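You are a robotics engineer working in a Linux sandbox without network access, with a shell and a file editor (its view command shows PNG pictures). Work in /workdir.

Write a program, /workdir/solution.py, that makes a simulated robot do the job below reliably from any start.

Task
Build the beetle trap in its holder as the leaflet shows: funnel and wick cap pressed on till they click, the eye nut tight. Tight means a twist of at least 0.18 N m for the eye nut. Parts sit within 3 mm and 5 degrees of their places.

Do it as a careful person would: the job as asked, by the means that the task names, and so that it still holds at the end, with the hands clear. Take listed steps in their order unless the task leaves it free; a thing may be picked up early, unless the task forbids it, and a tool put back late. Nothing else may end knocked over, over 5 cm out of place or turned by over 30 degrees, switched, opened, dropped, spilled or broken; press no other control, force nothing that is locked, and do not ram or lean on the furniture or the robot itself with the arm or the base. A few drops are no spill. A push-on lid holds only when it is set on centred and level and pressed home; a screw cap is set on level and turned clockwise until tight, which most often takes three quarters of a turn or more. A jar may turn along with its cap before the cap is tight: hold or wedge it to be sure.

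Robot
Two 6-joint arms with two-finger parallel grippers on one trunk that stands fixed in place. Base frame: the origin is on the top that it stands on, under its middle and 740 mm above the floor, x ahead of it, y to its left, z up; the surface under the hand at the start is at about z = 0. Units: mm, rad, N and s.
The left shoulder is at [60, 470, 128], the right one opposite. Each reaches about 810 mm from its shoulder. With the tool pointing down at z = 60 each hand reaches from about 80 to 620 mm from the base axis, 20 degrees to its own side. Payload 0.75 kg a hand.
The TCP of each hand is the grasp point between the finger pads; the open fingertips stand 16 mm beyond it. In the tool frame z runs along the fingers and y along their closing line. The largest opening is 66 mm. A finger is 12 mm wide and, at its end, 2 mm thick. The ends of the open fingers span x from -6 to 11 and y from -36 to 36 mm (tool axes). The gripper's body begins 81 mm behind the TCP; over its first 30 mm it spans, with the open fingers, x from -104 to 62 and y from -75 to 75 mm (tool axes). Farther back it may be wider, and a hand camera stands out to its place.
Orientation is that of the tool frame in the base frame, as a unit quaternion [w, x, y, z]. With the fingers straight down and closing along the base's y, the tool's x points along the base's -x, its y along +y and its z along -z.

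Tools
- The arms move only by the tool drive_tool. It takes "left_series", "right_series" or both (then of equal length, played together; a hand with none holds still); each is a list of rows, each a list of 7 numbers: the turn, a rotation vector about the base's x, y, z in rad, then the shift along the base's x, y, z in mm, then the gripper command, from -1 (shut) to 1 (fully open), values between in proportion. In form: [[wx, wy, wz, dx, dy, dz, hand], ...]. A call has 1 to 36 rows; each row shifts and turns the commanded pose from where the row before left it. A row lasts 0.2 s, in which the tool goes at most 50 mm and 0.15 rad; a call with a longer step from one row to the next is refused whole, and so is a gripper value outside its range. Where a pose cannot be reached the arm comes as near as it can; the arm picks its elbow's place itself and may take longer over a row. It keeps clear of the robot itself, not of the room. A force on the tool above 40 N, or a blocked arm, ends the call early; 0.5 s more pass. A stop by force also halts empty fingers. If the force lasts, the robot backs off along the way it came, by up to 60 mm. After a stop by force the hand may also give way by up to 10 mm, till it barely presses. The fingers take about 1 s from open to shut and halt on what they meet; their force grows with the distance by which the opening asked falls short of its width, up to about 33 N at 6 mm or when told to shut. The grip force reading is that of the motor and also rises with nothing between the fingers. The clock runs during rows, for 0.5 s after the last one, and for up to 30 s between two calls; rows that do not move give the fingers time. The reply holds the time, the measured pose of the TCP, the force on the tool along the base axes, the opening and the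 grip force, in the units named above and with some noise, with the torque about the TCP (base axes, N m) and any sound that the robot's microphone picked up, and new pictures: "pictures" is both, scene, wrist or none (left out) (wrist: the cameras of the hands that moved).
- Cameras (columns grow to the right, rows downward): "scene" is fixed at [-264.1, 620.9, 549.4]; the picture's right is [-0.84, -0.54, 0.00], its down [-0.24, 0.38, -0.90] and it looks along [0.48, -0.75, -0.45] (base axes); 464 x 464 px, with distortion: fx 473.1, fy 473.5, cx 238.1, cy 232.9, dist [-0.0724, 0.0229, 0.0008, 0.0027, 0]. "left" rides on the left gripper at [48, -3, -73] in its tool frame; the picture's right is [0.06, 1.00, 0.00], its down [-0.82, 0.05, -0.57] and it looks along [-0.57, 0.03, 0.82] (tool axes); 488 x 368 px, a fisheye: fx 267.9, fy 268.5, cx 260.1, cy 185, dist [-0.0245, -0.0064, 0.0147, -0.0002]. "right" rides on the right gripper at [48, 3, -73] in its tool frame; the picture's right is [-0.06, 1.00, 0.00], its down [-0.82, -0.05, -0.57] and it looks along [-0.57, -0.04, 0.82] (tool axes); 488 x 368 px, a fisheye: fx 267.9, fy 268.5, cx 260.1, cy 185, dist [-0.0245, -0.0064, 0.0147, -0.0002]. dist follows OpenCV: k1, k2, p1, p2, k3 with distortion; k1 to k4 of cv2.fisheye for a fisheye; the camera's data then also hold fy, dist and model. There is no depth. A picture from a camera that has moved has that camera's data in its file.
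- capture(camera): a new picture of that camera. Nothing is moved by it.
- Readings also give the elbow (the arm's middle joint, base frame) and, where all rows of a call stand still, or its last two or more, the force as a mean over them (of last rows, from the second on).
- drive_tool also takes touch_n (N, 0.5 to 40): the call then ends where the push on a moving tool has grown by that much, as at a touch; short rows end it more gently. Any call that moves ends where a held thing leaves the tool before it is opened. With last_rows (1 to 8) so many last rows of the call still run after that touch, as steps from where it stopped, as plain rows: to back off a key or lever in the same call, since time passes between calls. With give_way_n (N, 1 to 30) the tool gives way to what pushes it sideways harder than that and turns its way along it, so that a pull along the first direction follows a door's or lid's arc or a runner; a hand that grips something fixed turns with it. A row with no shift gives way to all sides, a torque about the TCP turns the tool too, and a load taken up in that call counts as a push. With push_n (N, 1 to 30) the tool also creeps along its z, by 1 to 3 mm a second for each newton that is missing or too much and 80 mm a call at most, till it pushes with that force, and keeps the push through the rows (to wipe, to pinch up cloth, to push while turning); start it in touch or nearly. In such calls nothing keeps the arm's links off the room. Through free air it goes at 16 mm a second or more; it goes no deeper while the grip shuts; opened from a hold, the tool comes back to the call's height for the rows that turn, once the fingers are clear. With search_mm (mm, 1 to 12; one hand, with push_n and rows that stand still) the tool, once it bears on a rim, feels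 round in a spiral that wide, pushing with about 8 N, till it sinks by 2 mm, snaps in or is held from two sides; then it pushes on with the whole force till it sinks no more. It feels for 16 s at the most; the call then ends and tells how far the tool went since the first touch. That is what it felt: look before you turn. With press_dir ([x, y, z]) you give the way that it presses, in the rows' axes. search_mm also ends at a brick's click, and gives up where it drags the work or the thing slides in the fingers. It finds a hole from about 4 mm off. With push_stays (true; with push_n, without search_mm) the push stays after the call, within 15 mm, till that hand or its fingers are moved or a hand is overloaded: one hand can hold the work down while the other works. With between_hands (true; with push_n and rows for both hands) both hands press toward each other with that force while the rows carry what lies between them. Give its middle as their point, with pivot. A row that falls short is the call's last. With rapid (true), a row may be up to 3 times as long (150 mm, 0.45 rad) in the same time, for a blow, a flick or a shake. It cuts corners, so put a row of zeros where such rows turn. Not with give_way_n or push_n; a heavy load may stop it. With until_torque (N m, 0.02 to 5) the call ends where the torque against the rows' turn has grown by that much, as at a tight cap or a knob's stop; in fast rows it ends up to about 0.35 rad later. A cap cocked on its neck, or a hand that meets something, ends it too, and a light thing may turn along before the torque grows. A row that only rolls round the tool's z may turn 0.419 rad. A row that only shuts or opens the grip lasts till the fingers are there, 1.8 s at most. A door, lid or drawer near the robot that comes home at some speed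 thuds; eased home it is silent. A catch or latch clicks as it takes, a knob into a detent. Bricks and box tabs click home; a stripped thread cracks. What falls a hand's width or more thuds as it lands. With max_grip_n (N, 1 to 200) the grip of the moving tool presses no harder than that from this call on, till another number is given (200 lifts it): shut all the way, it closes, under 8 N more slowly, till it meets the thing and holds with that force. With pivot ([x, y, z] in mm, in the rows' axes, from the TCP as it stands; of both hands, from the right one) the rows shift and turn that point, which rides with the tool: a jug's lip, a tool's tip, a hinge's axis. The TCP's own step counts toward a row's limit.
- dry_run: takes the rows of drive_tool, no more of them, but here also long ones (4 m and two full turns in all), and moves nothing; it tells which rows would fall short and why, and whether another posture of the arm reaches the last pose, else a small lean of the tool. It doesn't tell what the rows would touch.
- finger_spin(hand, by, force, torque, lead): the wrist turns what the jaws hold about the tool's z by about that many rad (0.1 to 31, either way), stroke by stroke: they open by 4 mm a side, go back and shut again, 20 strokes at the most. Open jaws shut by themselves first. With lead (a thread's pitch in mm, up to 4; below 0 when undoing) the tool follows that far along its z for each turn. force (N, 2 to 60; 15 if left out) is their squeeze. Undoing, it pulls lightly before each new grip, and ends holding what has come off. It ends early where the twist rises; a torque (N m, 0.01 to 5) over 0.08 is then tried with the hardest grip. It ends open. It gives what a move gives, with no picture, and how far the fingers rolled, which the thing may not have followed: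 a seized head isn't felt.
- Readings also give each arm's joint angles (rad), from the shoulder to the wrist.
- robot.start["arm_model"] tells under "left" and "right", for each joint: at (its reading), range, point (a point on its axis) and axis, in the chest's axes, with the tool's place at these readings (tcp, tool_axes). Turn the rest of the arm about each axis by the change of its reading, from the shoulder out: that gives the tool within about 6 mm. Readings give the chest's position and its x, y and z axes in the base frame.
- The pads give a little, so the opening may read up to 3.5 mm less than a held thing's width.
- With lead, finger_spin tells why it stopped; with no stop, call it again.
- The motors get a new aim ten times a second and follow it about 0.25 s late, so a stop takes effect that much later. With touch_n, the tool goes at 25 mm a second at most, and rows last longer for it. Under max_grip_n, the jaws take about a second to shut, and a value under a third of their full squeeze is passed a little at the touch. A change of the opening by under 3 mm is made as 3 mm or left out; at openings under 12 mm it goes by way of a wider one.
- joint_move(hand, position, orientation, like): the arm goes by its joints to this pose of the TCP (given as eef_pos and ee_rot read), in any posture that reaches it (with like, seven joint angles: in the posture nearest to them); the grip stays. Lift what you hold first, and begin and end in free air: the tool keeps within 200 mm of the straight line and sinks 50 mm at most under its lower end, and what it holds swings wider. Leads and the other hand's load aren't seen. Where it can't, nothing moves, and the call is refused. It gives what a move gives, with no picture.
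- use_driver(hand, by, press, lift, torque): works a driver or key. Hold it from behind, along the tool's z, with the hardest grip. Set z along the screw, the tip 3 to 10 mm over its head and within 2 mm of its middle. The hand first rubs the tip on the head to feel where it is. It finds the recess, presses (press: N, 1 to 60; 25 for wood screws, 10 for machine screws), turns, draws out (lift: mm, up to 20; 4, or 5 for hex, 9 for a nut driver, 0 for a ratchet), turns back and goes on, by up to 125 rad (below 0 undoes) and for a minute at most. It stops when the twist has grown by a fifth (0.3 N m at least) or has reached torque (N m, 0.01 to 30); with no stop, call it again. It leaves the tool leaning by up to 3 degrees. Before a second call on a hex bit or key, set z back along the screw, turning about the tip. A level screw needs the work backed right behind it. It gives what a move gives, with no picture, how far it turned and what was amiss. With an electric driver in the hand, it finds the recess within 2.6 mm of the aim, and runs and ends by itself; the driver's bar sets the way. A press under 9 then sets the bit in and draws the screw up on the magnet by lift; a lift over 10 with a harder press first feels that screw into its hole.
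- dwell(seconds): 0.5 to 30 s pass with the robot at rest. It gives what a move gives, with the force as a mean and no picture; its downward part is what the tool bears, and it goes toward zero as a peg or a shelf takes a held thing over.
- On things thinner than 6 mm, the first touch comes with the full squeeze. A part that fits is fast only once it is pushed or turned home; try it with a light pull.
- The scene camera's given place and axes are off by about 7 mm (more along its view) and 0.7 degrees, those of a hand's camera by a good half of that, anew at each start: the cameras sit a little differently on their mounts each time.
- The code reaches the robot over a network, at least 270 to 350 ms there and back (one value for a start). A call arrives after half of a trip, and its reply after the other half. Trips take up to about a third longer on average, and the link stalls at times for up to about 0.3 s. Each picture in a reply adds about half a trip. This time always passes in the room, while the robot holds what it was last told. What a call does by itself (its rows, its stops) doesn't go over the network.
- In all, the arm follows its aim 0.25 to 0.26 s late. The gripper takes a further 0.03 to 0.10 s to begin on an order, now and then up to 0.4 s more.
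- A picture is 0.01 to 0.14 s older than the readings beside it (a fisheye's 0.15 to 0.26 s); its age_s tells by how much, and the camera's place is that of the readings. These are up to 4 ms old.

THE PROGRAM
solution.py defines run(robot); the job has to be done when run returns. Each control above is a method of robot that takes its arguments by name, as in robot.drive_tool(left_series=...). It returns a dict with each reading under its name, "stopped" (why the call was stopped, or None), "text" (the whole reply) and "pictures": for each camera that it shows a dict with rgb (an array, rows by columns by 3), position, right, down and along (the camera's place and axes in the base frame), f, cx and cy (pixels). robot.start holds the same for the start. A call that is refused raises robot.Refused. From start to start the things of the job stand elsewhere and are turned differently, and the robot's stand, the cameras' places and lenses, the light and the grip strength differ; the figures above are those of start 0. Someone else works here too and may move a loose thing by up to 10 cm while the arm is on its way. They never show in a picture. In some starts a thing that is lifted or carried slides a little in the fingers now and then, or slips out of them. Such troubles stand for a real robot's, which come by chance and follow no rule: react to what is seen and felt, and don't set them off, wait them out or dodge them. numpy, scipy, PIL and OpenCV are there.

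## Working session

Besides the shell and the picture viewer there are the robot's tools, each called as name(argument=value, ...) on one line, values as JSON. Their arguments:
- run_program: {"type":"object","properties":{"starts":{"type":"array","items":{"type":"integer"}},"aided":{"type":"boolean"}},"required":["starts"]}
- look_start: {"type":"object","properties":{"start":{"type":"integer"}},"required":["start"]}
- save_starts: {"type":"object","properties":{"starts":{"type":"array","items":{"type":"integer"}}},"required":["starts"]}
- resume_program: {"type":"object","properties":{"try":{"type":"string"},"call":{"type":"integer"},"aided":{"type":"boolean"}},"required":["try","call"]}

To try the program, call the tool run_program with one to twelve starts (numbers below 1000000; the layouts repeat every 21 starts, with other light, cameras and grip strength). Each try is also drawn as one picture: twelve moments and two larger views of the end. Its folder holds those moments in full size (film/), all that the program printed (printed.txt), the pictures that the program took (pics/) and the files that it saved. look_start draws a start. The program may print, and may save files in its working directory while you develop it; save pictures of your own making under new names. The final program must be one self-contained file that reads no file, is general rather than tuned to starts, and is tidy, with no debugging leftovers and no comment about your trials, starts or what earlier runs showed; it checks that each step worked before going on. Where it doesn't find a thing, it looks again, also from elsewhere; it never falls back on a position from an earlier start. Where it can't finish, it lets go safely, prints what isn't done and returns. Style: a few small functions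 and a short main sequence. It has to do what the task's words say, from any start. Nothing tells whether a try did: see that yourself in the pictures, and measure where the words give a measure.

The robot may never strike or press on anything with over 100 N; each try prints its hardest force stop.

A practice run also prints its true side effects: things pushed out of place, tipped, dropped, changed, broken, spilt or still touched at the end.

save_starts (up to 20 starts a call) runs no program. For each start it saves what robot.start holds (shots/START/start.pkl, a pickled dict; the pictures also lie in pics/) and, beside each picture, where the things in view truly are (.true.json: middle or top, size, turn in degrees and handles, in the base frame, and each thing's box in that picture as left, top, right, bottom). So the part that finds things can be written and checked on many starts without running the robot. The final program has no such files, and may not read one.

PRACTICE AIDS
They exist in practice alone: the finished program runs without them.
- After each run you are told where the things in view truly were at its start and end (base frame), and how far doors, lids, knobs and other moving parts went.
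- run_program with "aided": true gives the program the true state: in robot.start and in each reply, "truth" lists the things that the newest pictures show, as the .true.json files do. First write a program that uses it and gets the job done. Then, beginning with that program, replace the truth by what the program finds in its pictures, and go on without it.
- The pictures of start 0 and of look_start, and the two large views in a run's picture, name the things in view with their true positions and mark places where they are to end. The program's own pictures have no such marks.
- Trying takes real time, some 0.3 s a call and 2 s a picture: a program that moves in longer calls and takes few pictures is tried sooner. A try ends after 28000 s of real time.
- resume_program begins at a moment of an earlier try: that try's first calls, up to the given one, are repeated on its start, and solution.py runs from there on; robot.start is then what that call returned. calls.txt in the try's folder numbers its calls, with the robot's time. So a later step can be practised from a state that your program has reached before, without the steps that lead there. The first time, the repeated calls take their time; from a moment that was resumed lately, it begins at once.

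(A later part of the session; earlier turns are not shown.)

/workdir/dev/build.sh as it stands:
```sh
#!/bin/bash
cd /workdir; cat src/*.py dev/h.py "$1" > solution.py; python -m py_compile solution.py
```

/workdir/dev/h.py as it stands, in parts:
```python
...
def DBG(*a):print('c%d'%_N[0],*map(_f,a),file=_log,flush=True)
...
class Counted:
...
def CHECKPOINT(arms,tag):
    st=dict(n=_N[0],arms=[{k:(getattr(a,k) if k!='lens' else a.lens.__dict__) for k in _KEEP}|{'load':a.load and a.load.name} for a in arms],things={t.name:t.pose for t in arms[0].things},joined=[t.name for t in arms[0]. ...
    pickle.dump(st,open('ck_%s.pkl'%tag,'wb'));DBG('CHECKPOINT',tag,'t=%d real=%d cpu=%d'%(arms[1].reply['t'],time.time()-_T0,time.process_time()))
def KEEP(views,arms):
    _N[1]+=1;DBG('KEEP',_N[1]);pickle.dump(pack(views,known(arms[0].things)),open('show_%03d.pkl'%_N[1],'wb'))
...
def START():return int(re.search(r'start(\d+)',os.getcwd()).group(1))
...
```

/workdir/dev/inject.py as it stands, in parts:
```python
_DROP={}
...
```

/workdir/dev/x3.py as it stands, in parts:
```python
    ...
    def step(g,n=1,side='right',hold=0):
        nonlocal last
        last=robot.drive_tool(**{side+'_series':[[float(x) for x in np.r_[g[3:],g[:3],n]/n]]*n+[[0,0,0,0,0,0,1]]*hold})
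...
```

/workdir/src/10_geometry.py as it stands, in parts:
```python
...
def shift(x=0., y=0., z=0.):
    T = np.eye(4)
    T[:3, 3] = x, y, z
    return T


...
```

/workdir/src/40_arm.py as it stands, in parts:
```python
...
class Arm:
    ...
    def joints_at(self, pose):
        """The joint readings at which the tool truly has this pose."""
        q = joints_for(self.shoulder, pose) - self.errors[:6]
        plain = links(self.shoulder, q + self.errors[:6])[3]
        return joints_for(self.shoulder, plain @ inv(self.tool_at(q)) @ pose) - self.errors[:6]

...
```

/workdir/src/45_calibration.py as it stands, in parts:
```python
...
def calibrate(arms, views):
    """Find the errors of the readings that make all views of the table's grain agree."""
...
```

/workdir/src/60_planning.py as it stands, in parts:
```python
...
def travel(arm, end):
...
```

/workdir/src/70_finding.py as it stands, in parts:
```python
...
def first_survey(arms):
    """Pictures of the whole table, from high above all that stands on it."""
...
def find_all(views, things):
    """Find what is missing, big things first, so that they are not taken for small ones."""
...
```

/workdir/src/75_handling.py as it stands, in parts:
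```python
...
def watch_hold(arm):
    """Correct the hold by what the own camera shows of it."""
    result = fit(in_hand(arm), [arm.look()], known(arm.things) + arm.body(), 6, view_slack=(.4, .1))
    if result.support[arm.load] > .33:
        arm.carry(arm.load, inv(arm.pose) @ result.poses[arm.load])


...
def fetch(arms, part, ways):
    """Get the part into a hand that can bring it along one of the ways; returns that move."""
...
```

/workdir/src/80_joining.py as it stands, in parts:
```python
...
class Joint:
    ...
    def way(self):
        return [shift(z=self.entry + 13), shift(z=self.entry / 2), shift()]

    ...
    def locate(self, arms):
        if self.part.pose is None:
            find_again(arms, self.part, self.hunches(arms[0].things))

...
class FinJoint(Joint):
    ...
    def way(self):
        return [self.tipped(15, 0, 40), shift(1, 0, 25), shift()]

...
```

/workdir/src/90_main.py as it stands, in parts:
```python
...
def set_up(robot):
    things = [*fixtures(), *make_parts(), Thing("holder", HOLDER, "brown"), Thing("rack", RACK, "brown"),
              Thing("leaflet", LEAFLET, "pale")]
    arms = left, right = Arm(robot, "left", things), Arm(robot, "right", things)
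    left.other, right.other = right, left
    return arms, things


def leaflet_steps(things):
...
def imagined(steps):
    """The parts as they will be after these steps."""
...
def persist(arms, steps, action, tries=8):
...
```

run_program(starts=[63,65,70,71,72,77], aided=true)

```text
start 63: the program ran to its end; ended at 448 s after 136 calls; force stops 0; side effects: bt roof is still touched; picture: runs/053_start63/film.png
truly, at the start (base frame, mm): catch jar middle [63.0, 135.0, 38.0], turned 152.0 degrees; drain strainer middle [400.0, 70.0, 29.0], turned 140.0 degrees; trap fin middle [269.0, 228.0, 70.0], turned -9.0 degrees; trap fin middle [261.0, 183.0, 70.0], turned -9.0 degrees; trap fin middle [254.0, 139.0, 70.0], turned -9.0 degrees; trap fin middle [247.0, 94.0, 70.0], turned -9.0 degrees; trap roof middle [361.0, -419.0, 12.0], turned 63.0 degrees; lure vial middle [365.0, 201.0, 30.0], turned -74.0 degrees; trap funnel middle [372.0, -161.0, 77.0], turned 162.0 degrees; eye nut middle [265.0, -270.0, 8.0], turned -174.0 degrees; wick cap middle [201.0, -330.0, 10.0], turned -147.0 degrees; fin rack middle [234.0, 165.0, 22.0], turned -99.0 degrees; trap leaflet middle [624.0, -81.0, 133.0], turned -90.0 degrees
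truly, at the end (base frame, mm): catch jar middle [63.0, 135.0, 38.0], turned 152.0 degrees; drain strainer middle [400.0, 70.0, 29.0], turned 140.0 degrees; trap fin middle [269.0, 228.0, 70.0], turned -9.0 degrees; trap fin middle [261.0, 183.0, 70.0], turned -9.0 degrees; trap fin middle [254.0, 139.0, 70.0], turned -9.0 degrees; trap fin middle [247.0, 94.0, 70.0], turned -9.0 degrees; trap roof middle [285.0, -43.0, 288.0], turned -91.0 degrees; lure vial middle [365.0, 201.0, 30.0], turned -74.0 degrees; trap funnel middle [372.0, -161.0, 77.0], turned 162.0 degrees; eye nut middle [265.0, -270.0, 8.0], turned -174.0 degrees; wick cap middle [201.0, -330.0, 10.0], turned -147.0 degrees; trap leaflet middle [624.0, -81.0, 133.0], turned -90.0 degrees; fin rack middle [234.0, 165.0, 22.0], turned -99.0 degrees

start 65: the program ran to its end; ended at 447 s after 133 calls; force stops 0; side effects: none; picture: runs/053_start65/film.png
truly, at the start (base frame, mm): catch jar middle [174.0, -129.0, 38.0], turned 69.0 degrees; drain strainer middle [359.0, 244.0, 29.0], turned -9.0 degrees; trap fin middle [331.0, 122.0, 70.0], turned 2.0 degrees; trap fin middle [332.0, 77.0, 70.0], turned 2.0 degrees; trap fin middle [334.0, 32.0, 70.0], turned 2.0 degrees; trap fin middle [335.0, -13.0, 70.0], turned 2.0 degrees; trap roof middle [304.0, -524.0, 12.0], turned -41.0 degrees; lure vial middle [105.0, -19.0, 30.0], turned -98.0 degrees; trap funnel middle [290.0, -310.0, 99.0], turned -90.0 degrees; eye nut middle [467.0, -287.0, 8.0], turned 43.0 degrees; wick cap middle [163.0, -321.0, 10.0], turned 110.0 degrees
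truly, at the end (base frame, mm): catch jar middle [174.0, -129.0, 38.0], turned 69.0 degrees; drain strainer middle [359.0, 244.0, 29.0], turned -9.0 degrees; trap fin middle [331.0, 122.0, 70.0], turned 2.0 degrees; trap fin middle [332.0, 77.0, 70.0], turned 2.0 degrees; trap fin middle [334.0, 32.0, 70.0], turned 2.0 degrees; trap fin middle [335.0, -13.0, 70.0], turned 2.0 degrees; trap roof middle [452.0, -427.0, 12.0], turned -37.0 degrees; lure vial middle [105.0, -19.0, 30.0], turned -98.0 degrees; trap funnel middle [284.0, -300.0, 99.0], turned -82.0 degrees; eye nut middle [467.0, -287.0, 8.0], turned 43.0 degrees; wick cap middle [163.0, -321.0, 10.0], turned 110.0 degrees; trap leaflet middle [563.0, -16.0, 133.0], turned -80.0 degrees

start 70: the program ran to its end; ended at 449 s after 131 calls; force stops 0; side effects: bt roof is still touched; picture: runs/053_start70/film.png
truly, at the start (base frame, mm): catch jar middle [405.0, 216.0, 38.0], turned -41.0 degrees; drain strainer middle [354.0, -201.0, 29.0], turned -22.0 degrees; trap fin middle [183.0, 207.0, 70.0], turned -12.0 degrees; trap fin middle [174.0, 162.0, 70.0], turned -12.0 degrees; trap fin middle [165.0, 118.0, 70.0], turned -12.0 degrees; trap fin middle [156.0, 74.0, 70.0], turned -12.0 degrees; trap roof middle [362.0, -457.0, 12.0], turned 93.0 degrees; lure vial middle [288.0, 104.0, 30.0], turned 103.0 degrees; trap funnel middle [229.0, -210.0, 77.0], turned 7.0 degrees; eye nut middle [369.0, -71.0, 8.0], turned 172.0 degrees; wick cap middle [185.0, -103.0, 10.0], turned 69.0 degrees; trap leaflet middle [601.0, -154.0, 133.0], turned -86.0 degrees; fin rack middle [146.0, 145.0, 22.0], turned -102.0 degrees
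truly, at the end (base frame, mm): catch jar middle [405.0, 216.0, 38.0], turned -41.0 degrees; drain strainer middle [354.0, -201.0, 29.0], turned -22.0 degrees; trap fin middle [183.0, 207.0, 70.0], turned -12.0 degrees; trap fin middle [174.0, 162.0, 70.0], turned -12.0 degrees; trap fin middle [165.0, 118.0, 70.0], turned -12.0 degrees; trap fin middle [156.0, 74.0, 70.0], turned -12.0 degrees; trap roof middle [292.0, -42.0, 285.0], turned -90.0 degrees; lure vial middle [288.0, 104.0, 30.0], turned 103.0 degrees; trap funnel middle [229.0, -210.0, 77.0], turned 7.0 degrees; wick cap middle [185.0, -103.0, 10.0], turned 69.0 degrees; trap leaflet middle [601.0, -154.0, 133.0], turned -86.0 degrees; fin rack middle [146.0, 145.0, 22.0], turned -102.0 degrees

start 71: the program ran to its end; ended at 431 s after 131 calls; force stops 0; side effects: none; picture: runs/053_start71/film.png
truly, at the start (base frame, mm): catch jar middle [423.0, -52.0, 38.0], turned 56.0 degrees; drain strainer middle [410.0, 158.0, 29.0], turned -168.0 degrees; trap fin middle [241.0, 198.0, 70.0], turned 15.0 degrees; trap fin middle [252.0, 154.0, 70.0], turned 15.0 degrees; trap fin middle [264.0, 110.0, 70.0], turned 15.0 degrees; trap fin middle [275.0, 67.0, 70.0], turned 15.0 degrees; trap roof middle [340.0, -486.0, 12.0], turned -162.0 degrees; lure vial middle [156.0, -83.0, 30.0], turned -160.0 degrees; trap funnel middle [197.0, -283.0, 77.0], turned -76.0 degrees; eye nut middle [51.0, -299.0, 8.0], turned 80.0 degrees; wick cap middle [181.0, -400.0, 10.0], turned 101.0 degrees; trap leaflet middle [609.0, -192.0, 133.0], turned -100.0 degrees
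truly, at the end (base frame, mm): catch jar middle [423.0, -52.0, 38.0], turned 56.0 degrees; drain strainer middle [410.0, 158.0, 29.0], turned -168.0 degrees; trap fin middle [241.0, 198.0, 70.0], turned 15.0 degrees; trap fin middle [252.0, 154.0, 70.0], turned 15.0 degrees; trap fin middle [264.0, 110.0, 70.0], turned 15.0 degrees; trap fin middle [275.0, 67.0, 70.0], turned 15.0 degrees; trap roof middle [364.0, -416.0, 12.0], turned -143.0 degrees; trap funnel middle [172.0, -276.0, 78.0], turned -69.0 degrees; eye nut middle [51.0, -299.0, 8.0], turned 80.0 degrees; wick cap middle [181.0, -400.0, 10.0], turned 101.0 degrees; trap leaflet middle [609.0, -192.0, 133.0], turned -100.0 degrees; fin rack middle [235.0, 126.0, 22.0], turned -75.0 degrees

start 72: the program ran to its end; ended at 467 s after 138 calls; force stops 0; side effects: none; picture: runs/053_start72/film.png
truly, at the start (base frame, mm): catch jar middle [190.0, -19.0, 38.0], turned -56.0 degrees; drain strainer middle [429.0, -190.0, 29.0], turned -130.0 degrees; trap fin middle [432.0, 127.0, 70.0], turned -34.0 degrees; trap fin middle [408.0, 89.0, 70.0], turned -34.0 degrees; trap fin middle [383.0, 52.0, 70.0], turned -34.0 degrees; trap fin middle [358.0, 14.0, 70.0], turned -34.0 degrees; trap roof middle [262.0, -488.0, 12.0], turned 71.0 degrees; lure vial middle [144.0, 227.0, 30.0], turned 122.0 degrees; trap funnel middle [106.0, -222.0, 77.0], turned 3.0 degrees; eye nut middle [268.0, -320.0, 8.0], turned 0.0 degrees; wick cap middle [234.0, -237.0, 10.0], turned 151.0 degrees; fin rack middle [375.0, 83.0, 22.0], turned -124.0 degrees
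truly, at the end (base frame, mm): catch jar middle [190.0, -19.0, 38.0], turned -56.0 degrees; drain strainer middle [429.0, -190.0, 29.0], turned -130.0 degrees; trap fin middle [432.0, 127.0, 70.0], turned -34.0 degrees; trap fin middle [408.0, 89.0, 70.0], turned -34.0 degrees; trap fin middle [383.0, 52.0, 70.0], turned -34.0 degrees; trap fin middle [358.0, 14.0, 70.0], turned -34.0 degrees; trap roof middle [456.0, -452.0, 12.0], turned 115.0 degrees; lure vial middle [144.0, 227.0, 30.0], turned 122.0 degrees; trap funnel middle [98.0, -212.0, 77.0], turned -2.0 degrees; eye nut middle [268.0, -320.0, 8.0], turned 0.0 degrees; wick cap middle [234.0, -237.0, 10.0], turned 151.0 degrees; trap leaflet middle [639.0, -139.0, 133.0], turned -78.0 degrees

start 77: the program ran to its end; ended at 397 s after 121 calls; force stops 0; side effects: bt roof is still touched; picture: runs/053_start77/film.png
truly, at the start (base frame, mm): catch jar middle [170.0, -232.0, 38.0], turned 29.0 degrees; drain strainer middle [117.0, 182.0, 29.0], turned -24.0 degrees; trap fin middle [319.0, 197.0, 70.0], turned 1.0 degrees; trap fin middle [320.0, 152.0, 70.0], turned 1.0 degrees; trap fin middle [321.0, 107.0, 70.0], turned 1.0 degrees; trap fin middle [322.0, 62.0, 70.0], turned 1.0 degrees; trap roof middle [253.0, -531.0, 12.0], turned -13.0 degrees; lure vial middle [461.0, -30.0, 30.0], turned 15.0 degrees; trap funnel middle [414.0, -166.0, 77.0], turned 69.0 degrees; eye nut middle [243.0, -337.0, 8.0], turned 94.0 degrees; wick cap middle [388.0, -347.0, 10.0], turned 70.0 degrees; fin rack middle [297.0, 129.0, 22.0], turned -89.0 degrees
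truly, at the end (base frame, mm): catch jar middle [170.0, -232.0, 38.0], turned 29.0 degrees; drain strainer middle [117.0, 182.0, 29.0], turned -24.0 degrees; trap fin middle [319.0, 197.0, 70.0], turned 1.0 degrees; trap fin middle [320.0, 152.0, 70.0], turned 1.0 degrees; trap fin middle [321.0, 107.0, 70.0], turned 1.0 degrees; trap fin middle [322.0, 62.0, 70.0], turned 1.0 degrees; trap roof middle [288.0, -134.0, 297.0], turned -90.0 degrees; lure vial middle [461.0, -30.0, 30.0], turned 15.0 degrees; trap funnel middle [414.0, -166.0, 77.0], turned 69.0 degrees; eye nut middle [239.0, -328.0, 9.0], turned 100.0 degrees; fin rack middle [297.0, 129.0, 22.0], turned -89.0 degrees; trap leaflet middle [645.0, -159.0, 133.0], turned -87.0 degrees
```

```bash
cd /workdir && for s in 63 65 70 71 72 77; do echo == $s; sed -n '/LAY/,$p' runs/053_start$s/dbg.txt | grep -v "take\|KEEP\|shows_at\|LAY\|SOUND" | sed 's/-0\.0/0/g' | cut -c1-105; done
```

```text
== 63
c113 find roof 0.54 [349.4 -440.7 23.1] 179.89
c113 moves roof ('right', 87) ('left', 30)
c115 #4 recheck roof 84 [-0.6 0.4 0.1 0.3 -0.4 0.4] E<-4 3 -1 t-0 y0> 0s
c120 grip roof 2.00 3.70 32.20
c125 #5 recheck roof 77 [-0.2 0.3 -0.1 -0.6 0.8 -0.1] E<-6 1 -2 t-0 y0> 0s
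c130 grip roof 30.90 32.00 33.00
c136 #6 watch_hold roof 78 [-0.1 -0.3 0.2 -0.9 -0.3 0.0] E<-7 1 -1 t1 y1> 0s
c136 GOT IT
== 65
c116 find roof 0.28 [385.1 -344.3 0.0] 0.42
c116 find roof 0.28 [385.2 -344.4 0.0] 0.40
c116 find roof 0.54 [386.2 -352.2 39.9] 31.68
c116 moves roof ('right', 10)
c118 #4 recheck roof 83 [-0.2 -0.3 0.5 -0.2 -0.4 -0.5] E<8 1 -0 t0 y0> 0s
c123 grip roof 30.80 32.00 33.10
c126 #5 watch_hold roof 71 [-0.2 0.2 0.3 -0.1 0.2 0.2] E<9 1 -1 t1 y0> 0s
c126 GOT IT
c126 over table roof right [459.3 -424.9 0.0]
c128 #6 watch_hold roof 73 [-0.2 0.1 0.2 -0.1 -0.1 -0.8] E<7 1 -0 t-0 y-1> 0s
c131 set down [-0.8 -1.0 0 0.1 0.1 -0.1]
== 70
c109 find roof 0.53 [345.2 -492.6 23.1] 179.78
c109 moves roof ('right', 75) ('left', 30)
c111 #4 recheck roof 81 [0.7 0.7 -0.3 0.2 -0.2 0.2] E<-8 2 -1 t-0 y0> 0s
c116 grip roof 27.40 29.00 33.00
c120 #5 recheck roof 73 [-0.1 -0.1 0.9 -0.4 0.2 -0.1] E<-3 0 -0 t0 y0> 0s
c125 grip roof 30.80 32.00 33.40
c131 #6 watch_hold roof 72 [-0.6 -0.3 -0.3 0.2 -0.1 0.0] E<-4 2 -1 t0 y-1> 0s
c131 GOT IT
== 71
c73 EVENT funnel truly off by [-20.8 10.1 1.5] tilt 53
c112 find roof 0.67 [313.3 -349.2 -0.3] 0.31
c112 moves roof ('right', 10)
c115 #4 recheck roof 79 [0.2 -0.9 0.3 0.1 -0.3 0.0] E<-5 -5 0 t0 y-1> 0s
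c120 grip roof 31.00 32.00 31.50
c124 #5 watch_hold roof 74 [-0.5 0.2 0.2 -0.2 0.2 0.1] E<-2 -5 -1 t-0 y-1> 0s
c124 GOT IT
c124 over table roof right [358.4 -420.6 0.0]
c126 #6 watch_hold roof 72 [-0.1 0.1 -0.5 -0.1 0.0 0.6] E<-5 -5 -0 t-0 y0> 0s
c129 set down [0.3 -0.3 0.1 0.4 -0.3 -0.1]
== 72
c72 EVENT funnel truly off by [-7.0 9.9 0.5] tilt 54
c120 find roof 0.25 [180.7 -361.2 -0.3] 0.38
c120 find roof 0.26 [178.8 -361.4 -0.5] 0.95
c120 find roof 0.55 [170.7 -348.5 42.3] 33.09
c120 moves roof ('right', 10)
c122 #4 recheck roof 82 [0.9 0.6 0.3 0.2 0.3 0.5] E<-0 1 -0 t0 y0> 0s
c127 grip roof 31.00 32.00 33.20
c131 #5 watch_hold roof 72 [-0.4 -0.2 0.2 0 0 0.3] E<-2 0 -0 t0 y0> 0s
c131 GOT IT
c131 over table roof right [454.6 -449.6 0.0]
c133 #6 watch_hold roof 77 [0 0.3 0.2 0.1 -0.1 -0.6] E<-1 2 -0 t0 y-0> 0s
c136 set down [0.9 -0.1 0.5 -0.3 0.1 -0.1]
== 77
c77 EVENT leaflet truly off by [6.9 13.7 1.0] tilt 0
c110 find roof 0.54 [306.2 -301.8 2.3] 2.51
c110 moves roof ('right', 0)
c112 #4 recheck roof 47 [-2.8 -2.9 0.2 -0.5 0.3 -1.2] E<-14 -4 -7 t-4 y-2> 1s
c117 grip roof 31.30 32.00 33.30
c121 #5 watch_hold roof 68 [-2.2 4.5 6.2 2.4 -0.9 -1.2] E<-7 -3 -1 t-1 y-2> 0s
c121 GOT IT
```

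```bash
cd /workdir && cat dev/drop.py dev/inject.py; for r in 042 043 044 045; do grep -H "DROP\|GOT IT" runs/${r}_*/dbg.txt | cut -d/ -f2- | sed 's#/dbg.txt##' | cut -c1-60 | tr '\n' ';'; echo; done
```

```text
_DROP={}
_play2=Arm.play
def _dropping(s,path,*a,**k):
    p=s.load
    if p and p.name in _DROP and len(path):
        z0=_DROP.setdefault('z'+p.name,p.middle[2])
        for i,q in enumerate(path):
            if carry(s.tool_at(q)@s.hold,p.shape.middle)[2]-z0>_DROP[p.name]:
                del _DROP[p.name];_play2(s,path[:i+1]);DBG('DROP',p.name,p.middle);s.set_fingers(s.width+5);s.set_fingers(0.)
                return _play2(s,path[i:],*a,**k)
    return _play2(s,path,*a,**k)
Arm.play=_dropping
def run(robot):
    try:
        arms,things=set_up(Counted(robot));steps=leaflet_steps(things);views=first_survey(arms);calibrate(arms,views);find_all(views,things);KEEP(views,arms);CHECKPOINT(arms,'found')
        step=steps[3+START()%4];_DROP[step.part.name]=(45,62,80)[START()%3]
        with imagined(steps[:3]):ways=step.ways
        step.hunches=lambda things:[named(things,'rack').pose@shift(0,SLOTS[START()%4],8)]
        def act():step.locate(arms);CHECKPOINT(arms,'located');fetch(arms,step.part,ways);arms[0].look();arms[1].look()
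        persist(arms,act,3);DBG('GOT IT')
    except Exception:DBG(traceback.format_exc()[-300:])
_DROP={}
_play2=Arm.play
def _dropping(s,path,*a,**k):
    p=s.load
    if p and p.name in _DROP and len(path):
        z0=_DROP.setdefault('z'+p.name,p.middle[2])
        for i,q in enumerate(path):
            if carry(s.tool_at(q)@s.hold,p.shape.middle)[2]-z0>_DROP[p.name]:
                del _DROP[p.name];_play2(s,path[:i+1]);DBG('DROP',p.name,p.middle);s.set_fingers(s.width+5);s.set_fingers(0.)
                return _play2(s,path[i:],*a,**k)
    return _play2(s,path,*a,**k)
Arm.play=_dropping




grep: runs/042_*/dbg.txt: No such file or directory
grep: runs/043_*/dbg.txt: No such file or directory
grep: runs/044_*/dbg.txt: No such file or directory
```

```bash
cd /workdir && (cat dev/inject.py; cat <<'E'
def run(robot):
    try:
        arms,things=set_up(Counted(robot));steps=leaflet_steps(things);views=first_survey(arms);calibrate(arms,views);find_all(views,things);KEEP(views,arms);CHECKPOINT(arms,'found')
        k=(0,1,2,8,9,10)[START()%6];step=steps[k];_DROP[step.part.name]=(70,130)[START()//6%2]
        with imagined(steps[:k]):ways=step.ways
        step.hunches=lambda things:[step.part.last_pose]*step.part.lost
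        def act():
            step.locate(arms);CHECKPOINT(arms,'located');mv=fetch(arms,step.part,ways);travel(mv.arm,mv.arm.joints_at(shift(z=100*(k<3))@mv.way[0]@inv(mv.arm.hold)));watch_hold(mv.arm)
        persist(arms,steps,act,6);DBG('GOT IT')
    except Exception:DBG(traceback.format_exc()[-300:])
E
) > dev/drop2.py; dev/build.sh dev/drop2.py
```

```text
(no output)
```

run_program(starts=[60,61,62,64,65,66,67,68,70,71], aided=true)

```text
start 60: the program ran to its end; ended at 414 s after 132 calls; force stops 0; side effects: bt jar is still touched; picture: runs/054_start60/film.png
truly, at the start (base frame, mm): catch jar middle [126.0, 5.0, 38.0], turned 122.0 degrees; drain strainer middle [205.0, -320.0, 29.0], turned 94.0 degrees; trap fin middle [351.0, 167.0, 70.0], turned -14.0 degrees; trap fin middle [340.0, 124.0, 70.0], turned -14.0 degrees; trap fin middle [329.0, 80.0, 70.0], turned -14.0 degrees; trap fin middle [318.0, 36.0, 70.0], turned -14.0 degrees; trap roof middle [441.0, -538.0, 12.0], turned -144.0 degrees; lure vial middle [355.0, -116.0, 30.0], turned -28.0 degrees; trap funnel middle [325.0, -361.0, 77.0], turned -100.0 degrees; eye nut middle [189.0, -390.0, 8.0], turned 139.0 degrees; wick cap middle [-1.0, -329.0, 10.0], turned -48.0 degrees; fin rack middle [312.0, 107.0, 22.0], turned -104.0 degrees
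truly, at the end (base frame, mm): catch jar middle [238.0, -139.0, 186.0], turned 90.0 degrees; drain strainer middle [205.0, -320.0, 29.0], turned 94.0 degrees; trap fin middle [351.0, 167.0, 70.0], turned -14.0 degrees; trap fin middle [340.0, 124.0, 70.0], turned -14.0 degrees; trap fin middle [329.0, 80.0, 70.0], turned -14.0 degrees; trap fin middle [318.0, 36.0, 70.0], turned -14.0 degrees; trap roof middle [441.0, -538.0, 12.0], turned -144.0 degrees; lure vial middle [355.0, -116.0, 30.0], turned -28.0 degrees; trap funnel middle [325.0, -361.0, 77.0], turned -100.0 degrees; eye nut middle [189.0, -390.0, 8.0], turned 139.0 degrees; wick cap middle [-1.0, -329.0, 10.0], turned -48.0 degrees; fin rack middle [312.0, 107.0, 22.0], turned -104.0 degrees; trap leaflet middle [565.0, -63.0, 133.0], turned -91.0 degrees
the jar slipped out of the hand; trying again

start 61: the program ran to its end; ended at 416 s after 124 calls; force stops 0; side effects: none; picture: runs/054_start61/film.png
truly, at the start (base frame, mm): catch jar middle [253.0, -18.0, 38.0], turned 4.0 degrees; drain strainer middle [391.0, 33.0, 29.0], turned -150.0 degrees; trap fin middle [253.0, 242.0, 70.0], turned 3.0 degrees; trap fin middle [256.0, 197.0, 70.0], turned 3.0 degrees; trap fin middle [258.0, 152.0, 70.0], turned 3.0 degrees; trap fin middle [261.0, 107.0, 70.0], turned 3.0 degrees; trap roof middle [331.0, -549.0, 12.0], turned -67.0 degrees; lure vial middle [83.0, -215.0, 30.0], turned -2.0 degrees; trap funnel middle [284.0, -268.0, 77.0], turned -179.0 degrees; eye nut middle [176.0, -273.0, 8.0], turned -57.0 degrees; wick cap middle [232.0, -392.0, 10.0], turned 7.0 degrees; fin rack middle [233.0, 174.0, 22.0], turned -87.0 degrees; trap leaflet middle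 [615.0, -42.0, 133.0], turned -107.0 degrees
truly, at the end (base frame, mm): catch jar middle [253.0, -18.0, 38.0], turned 4.0 degrees; drain strainer middle [468.0, -93.0, 15.0], turned -165.0 degrees; trap fin middle [253.0, 242.0, 70.0], turned 3.0 degrees; trap fin middle [256.0, 197.0, 70.0], turned 3.0 degrees; trap fin middle [258.0, 152.0, 70.0], turned 3.0 degrees; trap fin middle [261.0, 107.0, 70.0], turned 3.0 degrees; trap roof middle [331.0, -549.0, 12.0], turned -67.0 degrees; lure vial middle [83.0, -215.0, 30.0], turned -2.0 degrees; trap funnel middle [284.0, -268.0, 77.0], turned -179.0 degrees; eye nut middle [176.0, -273.0, 8.0], turned -57.0 degrees; wick cap middle [232.0, -392.0, 10.0], turned 7.0 degrees; trap leaflet middle [615.0, -42.0, 133.0], turned -107.0 degrees; fin rack middle [233.0, 174.0, 22.0], turned -87.0 degrees
the strainer slipped out of the hand; trying again
no hand can bring the strainer to its place; trying again
no hand can bring the strainer to its place; trying again
no hand can bring the strainer to its place; trying again
no hand can bring the strainer to its place; trying again
no hand can bring the strainer to its place

start 62: the program ran to its end; ended at 905 s after 245 calls; force stops 0; side effects: bt funnel on the floor; picture: runs/054_start62/film.png
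truly, at the start (base frame, mm): catch jar middle [163.0, -26.0, 38.0], turned 90.0 degrees; drain strainer middle [428.0, 33.0, 29.0], turned -60.0 degrees; trap fin middle [292.0, 240.0, 70.0], turned -1.0 degrees; trap fin middle [291.0, 195.0, 70.0], turned -1.0 degrees; trap fin middle [291.0, 150.0, 70.0], turned -1.0 degrees; trap fin middle [290.0, 105.0, 70.0], turned -1.0 degrees; trap roof middle [264.0, -531.0, 12.0], turned 97.0 degrees; lure vial middle [242.0, -3.0, 30.0], turned -130.0 degrees; trap funnel middle [190.0, -265.0, 77.0], turned -176.0 degrees; eye nut middle [169.0, -108.0, 8.0], turned -135.0 degrees; wick cap middle [387.0, -242.0, 10.0], turned -143.0 degrees; fin rack middle [267.0, 173.0, 22.0], turned -91.0 degrees; trap leaflet middle [608.0, -162.0, 133.0], turned -94.0 degrees
truly, at the end (base frame, mm): catch jar middle [163.0, -26.0, 38.0], turned 90.0 degrees; drain strainer middle [428.0, 33.0, 29.0], turned -60.0 degrees; trap fin middle [292.0, 240.0, 70.0], turned -1.0 degrees; trap fin middle [291.0, 195.0, 70.0], turned -1.0 degrees; trap fin middle [291.0, 150.0, 70.0], turned -1.0 degrees; trap fin middle [290.0, 105.0, 70.0], turned -1.0 degrees; trap roof middle [264.0, -531.0, 12.0], turned 97.0 degrees; lure vial middle [242.0, -3.0, 30.0], turned -130.0 degrees; trap funnel middle [-891.0, -446.0, -692.0], turned -22.0 degrees; eye nut middle [169.0, -108.0, 8.0], turned -135.0 degrees; wick cap middle [387.0, -242.0, 10.0], turned -143.0 degrees; trap leaflet middle [608.0, -162.0, 133.0], turned -94.0 degrees; fin rack middle [267.0, 173.0, 22.0], turned -91.0 degrees
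the funnel slipped out of the hand; trying again
the funnel is not to be seen; trying again
the funnel is not to be seen; trying again
the funnel is not to be seen; trying again
the funnel is not to be seen; trying again
the funnel is not to be seen

start 64: the program ran to its end; ended at 441 s after 133 calls; force stops 0; side effects: bt vial is still touched; picture: runs/054_start64/film.png
truly, at the start (base frame, mm): catch jar middle [341.0, 88.0, 38.0], turned 120.0 degrees; drain strainer middle [244.0, 20.0, 29.0], turned 43.0 degrees; trap fin middle [192.0, 272.0, 70.0], turned 17.0 degrees; trap fin middle [205.0, 228.0, 70.0], turned 17.0 degrees; trap fin middle [218.0, 185.0, 70.0], turned 17.0 degrees; trap fin middle [231.0, 142.0, 70.0], turned 17.0 degrees; trap roof middle [359.0, -546.0, 12.0], turned -149.0 degrees; lure vial middle [89.0, -76.0, 30.0], turned -81.0 degrees; trap funnel middle [248.0, -216.0, 77.0], turned 25.0 degrees; eye nut middle [-32.0, -315.0, 8.0], turned -123.0 degrees; wick cap middle [232.0, -385.0, 10.0], turned 23.0 degrees; trap leaflet middle [482.0, -185.0, 133.0], turned -85.0 degrees; fin rack middle [188.0, 200.0, 22.0], turned -73.0 degrees
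truly, at the end (base frame, mm): catch jar middle [341.0, 88.0, 38.0], turned 120.0 degrees; drain strainer middle [244.0, 20.0, 29.0], turned 43.0 degrees; trap fin middle [192.0, 272.0, 70.0], turned 17.0 degrees; trap fin middle [205.0, 228.0, 70.0], turned 17.0 degrees; trap fin middle [218.0, 185.0, 70.0], turned 17.0 degrees; trap fin middle [231.0, 142.0, 70.0], turned 17.0 degrees; trap roof middle [359.0, -546.0, 12.0], turned -149.0 degrees; lure vial middle [211.0, -120.0, 287.0], turned 167.0 degrees; trap funnel middle [248.0, -216.0, 77.0], turned 25.0 degrees; eye nut middle [-32.0, -315.0, 8.0], turned -123.0 degrees; wick cap middle [232.0, -385.0, 10.0], turned 23.0 degrees; trap leaflet middle [482.0, -185.0, 133.0], turned -85.0 degrees; fin rack middle [188.0, 200.0, 22.0], turned -73.0 degrees
the vial slipped out of the hand; trying again

start 65: the program ran to its end; ended at 436 s after 132 calls; force stops 0; side effects: none; picture: runs/054_start65/film.png
truly, at the start (base frame, mm): catch jar middle [174.0, -129.0, 38.0], turned 69.0 degrees; drain strainer middle [359.0, 244.0, 29.0], turned -9.0 degrees; trap fin middle [331.0, 122.0, 70.0], turned 2.0 degrees; trap fin middle [332.0, 77.0, 70.0], turned 2.0 degrees; trap fin middle [334.0, 32.0, 70.0], turned 2.0 degrees; trap fin middle [335.0, -13.0, 70.0], turned 2.0 degrees; trap roof middle [304.0, -524.0, 12.0], turned -41.0 degrees; lure vial middle [105.0, -19.0, 30.0], turned -98.0 degrees; trap funnel middle [290.0, -310.0, 99.0], turned -90.0 degrees; eye nut middle [467.0, -287.0, 8.0], turned 43.0 degrees; wick cap middle [163.0, -321.0, 10.0], turned 110.0 degrees
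truly, at the end (base frame, mm): catch jar middle [174.0, -129.0, 38.0], turned 69.0 degrees; drain strainer middle [359.0, 244.0, 29.0], turned -9.0 degrees; trap fin middle [331.0, 122.0, 70.0], turned 2.0 degrees; trap fin middle [332.0, 77.0, 70.0], turned 2.0 degrees; trap fin middle [334.0, 32.0, 70.0], turned 2.0 degrees; trap fin middle [335.0, -13.0, 70.0], turned 2.0 degrees; trap roof middle [304.0, -524.0, 12.0], turned -41.0 degrees; lure vial middle [105.0, -19.0, 30.0], turned -98.0 degrees; trap funnel middle [290.0, -310.0, 99.0], turned -90.0 degrees; eye nut middle [467.0, -287.0, 8.0], turned 43.0 degrees; wick cap middle [157.0, -356.0, 10.0], turned 11.0 degrees
the cap slipped out of the hand; trying again
no hand can bring the cap to its place; trying again
no hand can bring the cap to its place; trying again
no hand can bring the cap to its place; trying again
no hand can bring the cap to its place; trying again
no hand can bring the cap to its place

start 66: the program ran to its end; ended at 431 s after 134 calls; force stops 0; side effects: bt jar is still touched; picture: runs/054_start66/film.png
truly, at the start (base frame, mm): catch jar middle [138.0, 282.0, 38.0], turned 58.0 degrees; drain strainer middle [403.0, 235.0, 29.0], turned 92.0 degrees; trap fin middle [308.0, 230.0, 70.0], turned -3.0 degrees; trap fin middle [306.0, 185.0, 70.0], turned -3.0 degrees; trap fin middle [304.0, 140.0, 70.0], turned -3.0 degrees; trap fin middle [302.0, 95.0, 70.0], turned -3.0 degrees; trap roof middle [288.0, -394.0, 12.0], turned 100.0 degrees; lure vial middle [372.0, 0.0, 30.0], turned -58.0 degrees; trap funnel middle [152.0, -46.0, 77.0], turned 151.0 degrees; eye nut middle [408.0, -200.0, 8.0], turned 133.0 degrees; wick cap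 middle [152.0, -349.0, 10.0], turned 2.0 degrees; fin rack middle [281.0, 163.0, 22.0], turned -93.0 degrees; trap leaflet middle [576.0, 77.0, 133.0], turned -91.0 degrees
truly, at the end (base frame, mm): catch jar middle [287.0, -40.0, 182.0], turned -90.0 degrees; drain strainer middle [403.0, 235.0, 29.0], turned 92.0 degrees; trap fin middle [308.0, 230.0, 70.0], turned -3.0 degrees; trap fin middle [306.0, 185.0, 70.0], turned -3.0 degrees; trap fin middle [304.0, 140.0, 70.0], turned -3.0 degrees; trap fin middle [302.0, 95.0, 70.0], turned -3.0 degrees; trap roof middle [288.0, -394.0, 12.0], turned 100.0 degrees; lure vial middle [372.0, 0.0, 30.0], turned -58.0 degrees; trap funnel middle [147.0, -46.0, 77.0], turned 161.0 degrees; eye nut middle [408.0, -200.0, 8.0], turned 133.0 degrees; wick cap middle [152.0, -349.0, 10.0], turned 2.0 degrees; fin rack middle [281.0, 163.0, 22.0], turned -93.0 degrees; trap leaflet middle [576.0, 77.0, 133.0], turned -91.0 degrees
the jar slipped out of the hand; trying again

start 67: the program ran to its end; ended at 421 s after 133 calls; force stops 0; side effects: bt strainer is still touched; picture: runs/054_start67/film.png
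truly, at the start (base frame, mm): catch jar middle [150.0, -62.0, 38.0], turned -49.0 degrees; drain strainer middle [391.0, -234.0, 29.0], turned 94.0 degrees; trap fin middle [308.0, 172.0, 70.0], turned -27.0 degrees; trap fin middle [287.0, 132.0, 70.0], turned -27.0 degrees; trap fin middle [267.0, 91.0, 70.0], turned -27.0 degrees; trap fin middle [247.0, 51.0, 70.0], turned -27.0 degrees; trap roof middle [356.0, -613.0, 12.0], turned 30.0 degrees; lure vial middle [409.0, 54.0, 30.0], turned -53.0 degrees; trap funnel middle [16.0, -216.0, 77.0], turned 156.0 degrees; eye nut middle [331.0, -328.0, 8.0], turned 71.0 degrees; wick cap middle [409.0, -359.0, 10.0], turned 132.0 degrees; trap leaflet middle [589.0, -197.0, 133.0], turned -100.0 degrees
truly, at the end (base frame, mm): catch jar middle [150.0, -62.0, 38.0], turned -49.0 degrees; drain strainer middle [292.0, -142.0, 216.0], turned -1.0 degrees; trap fin middle [308.0, 172.0, 70.0], turned -27.0 degrees; trap fin middle [287.0, 132.0, 70.0], turned -27.0 degrees; trap fin middle [267.0, 91.0, 70.0], turned -27.0 degrees; trap fin middle [247.0, 51.0, 70.0], turned -27.0 degrees; trap roof middle [356.0, -613.0, 12.0], turned 30.0 degrees; lure vial middle [409.0, 54.0, 30.0], turned -53.0 degrees; trap funnel middle [16.0, -216.0, 77.0], turned 156.0 degrees; eye nut middle [331.0, -328.0, 8.0], turned 71.0 degrees; wick cap middle [409.0, -359.0, 10.0], turned 132.0 degrees; trap leaflet middle [589.0, -197.0, 133.0], turned -100.0 degrees; fin rack middle [256.0, 122.0, 22.0], turned -117.0 degrees
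the strainer slipped out of the hand; trying again

start 68: the program ran to its end; ended at 324 s after 102 calls; force stops 0; side effects: none; picture: runs/054_start68/film.png
truly, at the start (base frame, mm): catch jar middle [108.0, -156.0, 38.0], turned -155.0 degrees; drain strainer middle [103.0, -69.0, 29.0], turned -78.0 degrees; trap fin middle [327.0, 184.0, 70.0], turned -12.0 degrees; trap fin middle [317.0, 141.0, 70.0], turned -12.0 degrees; trap fin middle [308.0, 97.0, 70.0], turned -12.0 degrees; trap fin middle [298.0, 53.0, 70.0], turned -12.0 degrees; trap roof middle [323.0, -400.0, 12.0], turned 81.0 degrees; lure vial middle [166.0, 108.0, 30.0], turned -24.0 degrees; trap funnel middle [403.0, -207.0, 77.0], turned -74.0 degrees; eye nut middle [145.0, -239.0, 8.0], turned -17.0 degrees; wick cap middle [234.0, -599.0, 10.0], turned -23.0 degrees; fin rack middle [289.0, 124.0, 22.0], turned -102.0 degrees
truly, at the end (base frame, mm): catch jar middle [108.0, -156.0, 38.0], turned -155.0 degrees; drain strainer middle [103.0, -69.0, 29.0], turned -78.0 degrees; trap fin middle [327.0, 184.0, 70.0], turned -12.0 degrees; trap fin middle [317.0, 141.0, 70.0], turned -12.0 degrees; trap fin middle [308.0, 97.0, 70.0], turned -12.0 degrees; trap fin middle [298.0, 53.0, 70.0], turned -12.0 degrees; trap roof middle [323.0, -400.0, 12.0], turned 81.0 degrees; lure vial middle [166.0, 108.0, 30.0], turned -24.0 degrees; trap funnel middle [509.0, -101.0, 48.0], turned -37.0 degrees; eye nut middle [145.0, -239.0, 8.0], turned -17.0 degrees; wick cap middle [234.0, -599.0, 10.0], turned -23.0 degrees; trap leaflet middle [637.0, -143.0, 133.0], turned -100.0 degrees; fin rack middle [289.0, 124.0, 22.0], turned -102.0 degrees
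the funnel slipped out of the hand; trying again
no hand can bring the funnel to its place; trying again
no hand can bring the funnel to its place; trying again
no hand can bring the funnel to its place; trying again
no hand can bring the funnel to its place; trying again
no hand can bring the funnel to its place

start 70: the program ran to its end; ended at 411 s after 116 calls; force stops 0; side effects: none; picture: runs/054_start70/film.png
truly, at the start (base frame, mm): catch jar middle [405.0, 216.0, 38.0], turned -41.0 degrees; drain strainer middle [354.0, -201.0, 29.0], turned -22.0 degrees; trap fin middle [183.0, 207.0, 70.0], turned -12.0 degrees; trap fin middle [174.0, 162.0, 70.0], turned -12.0 degrees; trap fin middle [165.0, 118.0, 70.0], turned -12.0 degrees; trap fin middle [156.0, 74.0, 70.0], turned -12.0 degrees; trap roof middle [362.0, -457.0, 12.0], turned 93.0 degrees; lure vial middle [288.0, 104.0, 30.0], turned 103.0 degrees; trap funnel middle [229.0, -210.0, 77.0], turned 7.0 degrees; eye nut middle [369.0, -71.0, 8.0], turned 172.0 degrees; wick cap middle [185.0, -103.0, 10.0], turned 69.0 degrees; trap leaflet middle [601.0, -154.0, 133.0], turned -86.0 degrees; fin rack middle [146.0, 145.0, 22.0], turned -102.0 degrees
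truly, at the end (base frame, mm): catch jar middle [405.0, 216.0, 38.0], turned -41.0 degrees; drain strainer middle [354.0, -201.0, 29.0], turned -22.0 degrees; trap fin middle [183.0, 207.0, 70.0], turned -12.0 degrees; trap fin middle [174.0, 162.0, 70.0], turned -12.0 degrees; trap fin middle [165.0, 118.0, 70.0], turned -12.0 degrees; trap fin middle [156.0, 74.0, 70.0], turned -12.0 degrees; trap roof middle [362.0, -457.0, 12.0], turned 93.0 degrees; lure vial middle [194.0, -88.0, 12.0], turned 95.0 degrees; trap funnel middle [229.0, -210.0, 77.0], turned 7.0 degrees; eye nut middle [369.0, -71.0, 8.0], turned 172.0 degrees; wick cap middle [186.0, -109.0, 10.0], turned 70.0 degrees; trap leaflet middle [601.0, -154.0, 133.0], turned -86.0 degrees; fin rack middle [146.0, 145.0, 22.0], turned -102.0 degrees
the vial slipped out of the hand; trying again
no hand can bring the vial to its place; trying again
no hand can bring the vial to its place; trying again
no hand can bring the vial to its place; trying again
no hand can bring the vial to its place; trying again
no hand can bring the vial to its place

start 71: the program ran to its end; ended at 146 s after 56 calls; force stops 0; side effects: none; picture: runs/054_start71/film.png
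truly, at the start (base frame, mm): catch jar middle [423.0, -52.0, 38.0], turned 56.0 degrees; drain strainer middle [410.0, 158.0, 29.0], turned -168.0 degrees; trap fin middle [241.0, 198.0, 70.0], turned 15.0 degrees; trap fin middle [252.0, 154.0, 70.0], turned 15.0 degrees; trap fin middle [264.0, 110.0, 70.0], turned 15.0 degrees; trap fin middle [275.0, 67.0, 70.0], turned 15.0 degrees; trap roof middle [340.0, -486.0, 12.0], turned -162.0 degrees; lure vial middle [156.0, -83.0, 30.0], turned -160.0 degrees; trap funnel middle [197.0, -283.0, 77.0], turned -76.0 degrees; eye nut middle [51.0, -299.0, 8.0], turned 80.0 degrees; wick cap middle [181.0, -400.0, 10.0], turned 101.0 degrees; trap leaflet middle [609.0, -192.0, 133.0], turned -100.0 degrees
truly, at the end (base frame, mm): catch jar middle [423.0, -52.0, 38.0], turned 56.0 degrees; drain strainer middle [410.0, 158.0, 29.0], turned -168.0 degrees; trap fin middle [241.0, 198.0, 70.0], turned 15.0 degrees; trap fin middle [252.0, 154.0, 70.0], turned 15.0 degrees; trap fin middle [264.0, 110.0, 70.0], turned 15.0 degrees; trap fin middle [275.0, 67.0, 70.0], turned 15.0 degrees; trap roof middle [340.0, -486.0, 12.0], turned -162.0 degrees; lure vial middle [156.0, -83.0, 30.0], turned -160.0 degrees; trap funnel middle [197.0, -283.0, 77.0], turned -76.0 degrees; eye nut middle [51.0, -299.0, 8.0], turned 80.0 degrees; wick cap middle [181.0, -400.0, 10.0], turned 101.0 degrees
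no hand can bring the cap to its place; trying again
no hand can bring the cap to its place; trying again
no hand can bring the cap to its place; trying again
no hand can bring the cap to its place; trying again
no hand can bring the cap to its place; trying again
no hand can bring the cap to its place
```

```bash
cd /workdir && ls && cat dev/final.sh && wc -l src/* && ls runs | tail -30
```

```text
__pycache__
data
dev
m.png
m0.png
m1.png
m11.png
m13.png
m2.png
o1.txt
o2.txt
pics
runs
shots
solution.py
src
start0
t.py
tab.py
#!/bin/bash
cd /workdir; cat src/*.py | grep -vE '^\s*(DBG|CHECKPOINT|KEEP)\(' | cat -s | python -c "
import sys,re
s=sys.stdin.read()
s=re.sub(r'\n+(?=(def |class |@|# -----))',lambda m:'\n\n\n' if len(m.group(0))>1 else '\n',s)
s=re.sub(r'(\n    [^\n]*\n)\n(?=[A-Za-z])',r'\1\n\n',s)
s=re.sub(r'(\n#[^\n]*\n)\n\n',r'\1\n',s)
sys.stdout.write(s.rstrip()+'\n')" > solution.py; python -m py_compile solution.py
   19 src/00_head.py
   90 src/10_geometry.py
  122 src/20_shapes.py
   43 src/25_parts.py
   39 src/30_kinematics.py
  240 src/40_arm.py
  109 src/45_calibration.py
  172 src/50_fitting.py
   95 src/55_search.py
  210 src/60_planning.py
  102 src/65_kit.py
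  166 src/70_finding.py
  286 src/75_handling.py
  223 src/80_joining.py
   67 src/82_nut.py
  104 src/90_main.py
 2087 total
050_start46
050_start63
050_start64
050_start65
050_start70
050_start71
050_start72
050_start73
050_start74
050_start75
050_start76
050_start77
051_start76
052_start76
053_start63
053_start65
053_start70
053_start71
053_start72
053_start77
054_start60
054_start61
054_start62
054_start64
054_start65
054_start66
054_start67
054_start68
054_start70
054_start71
```

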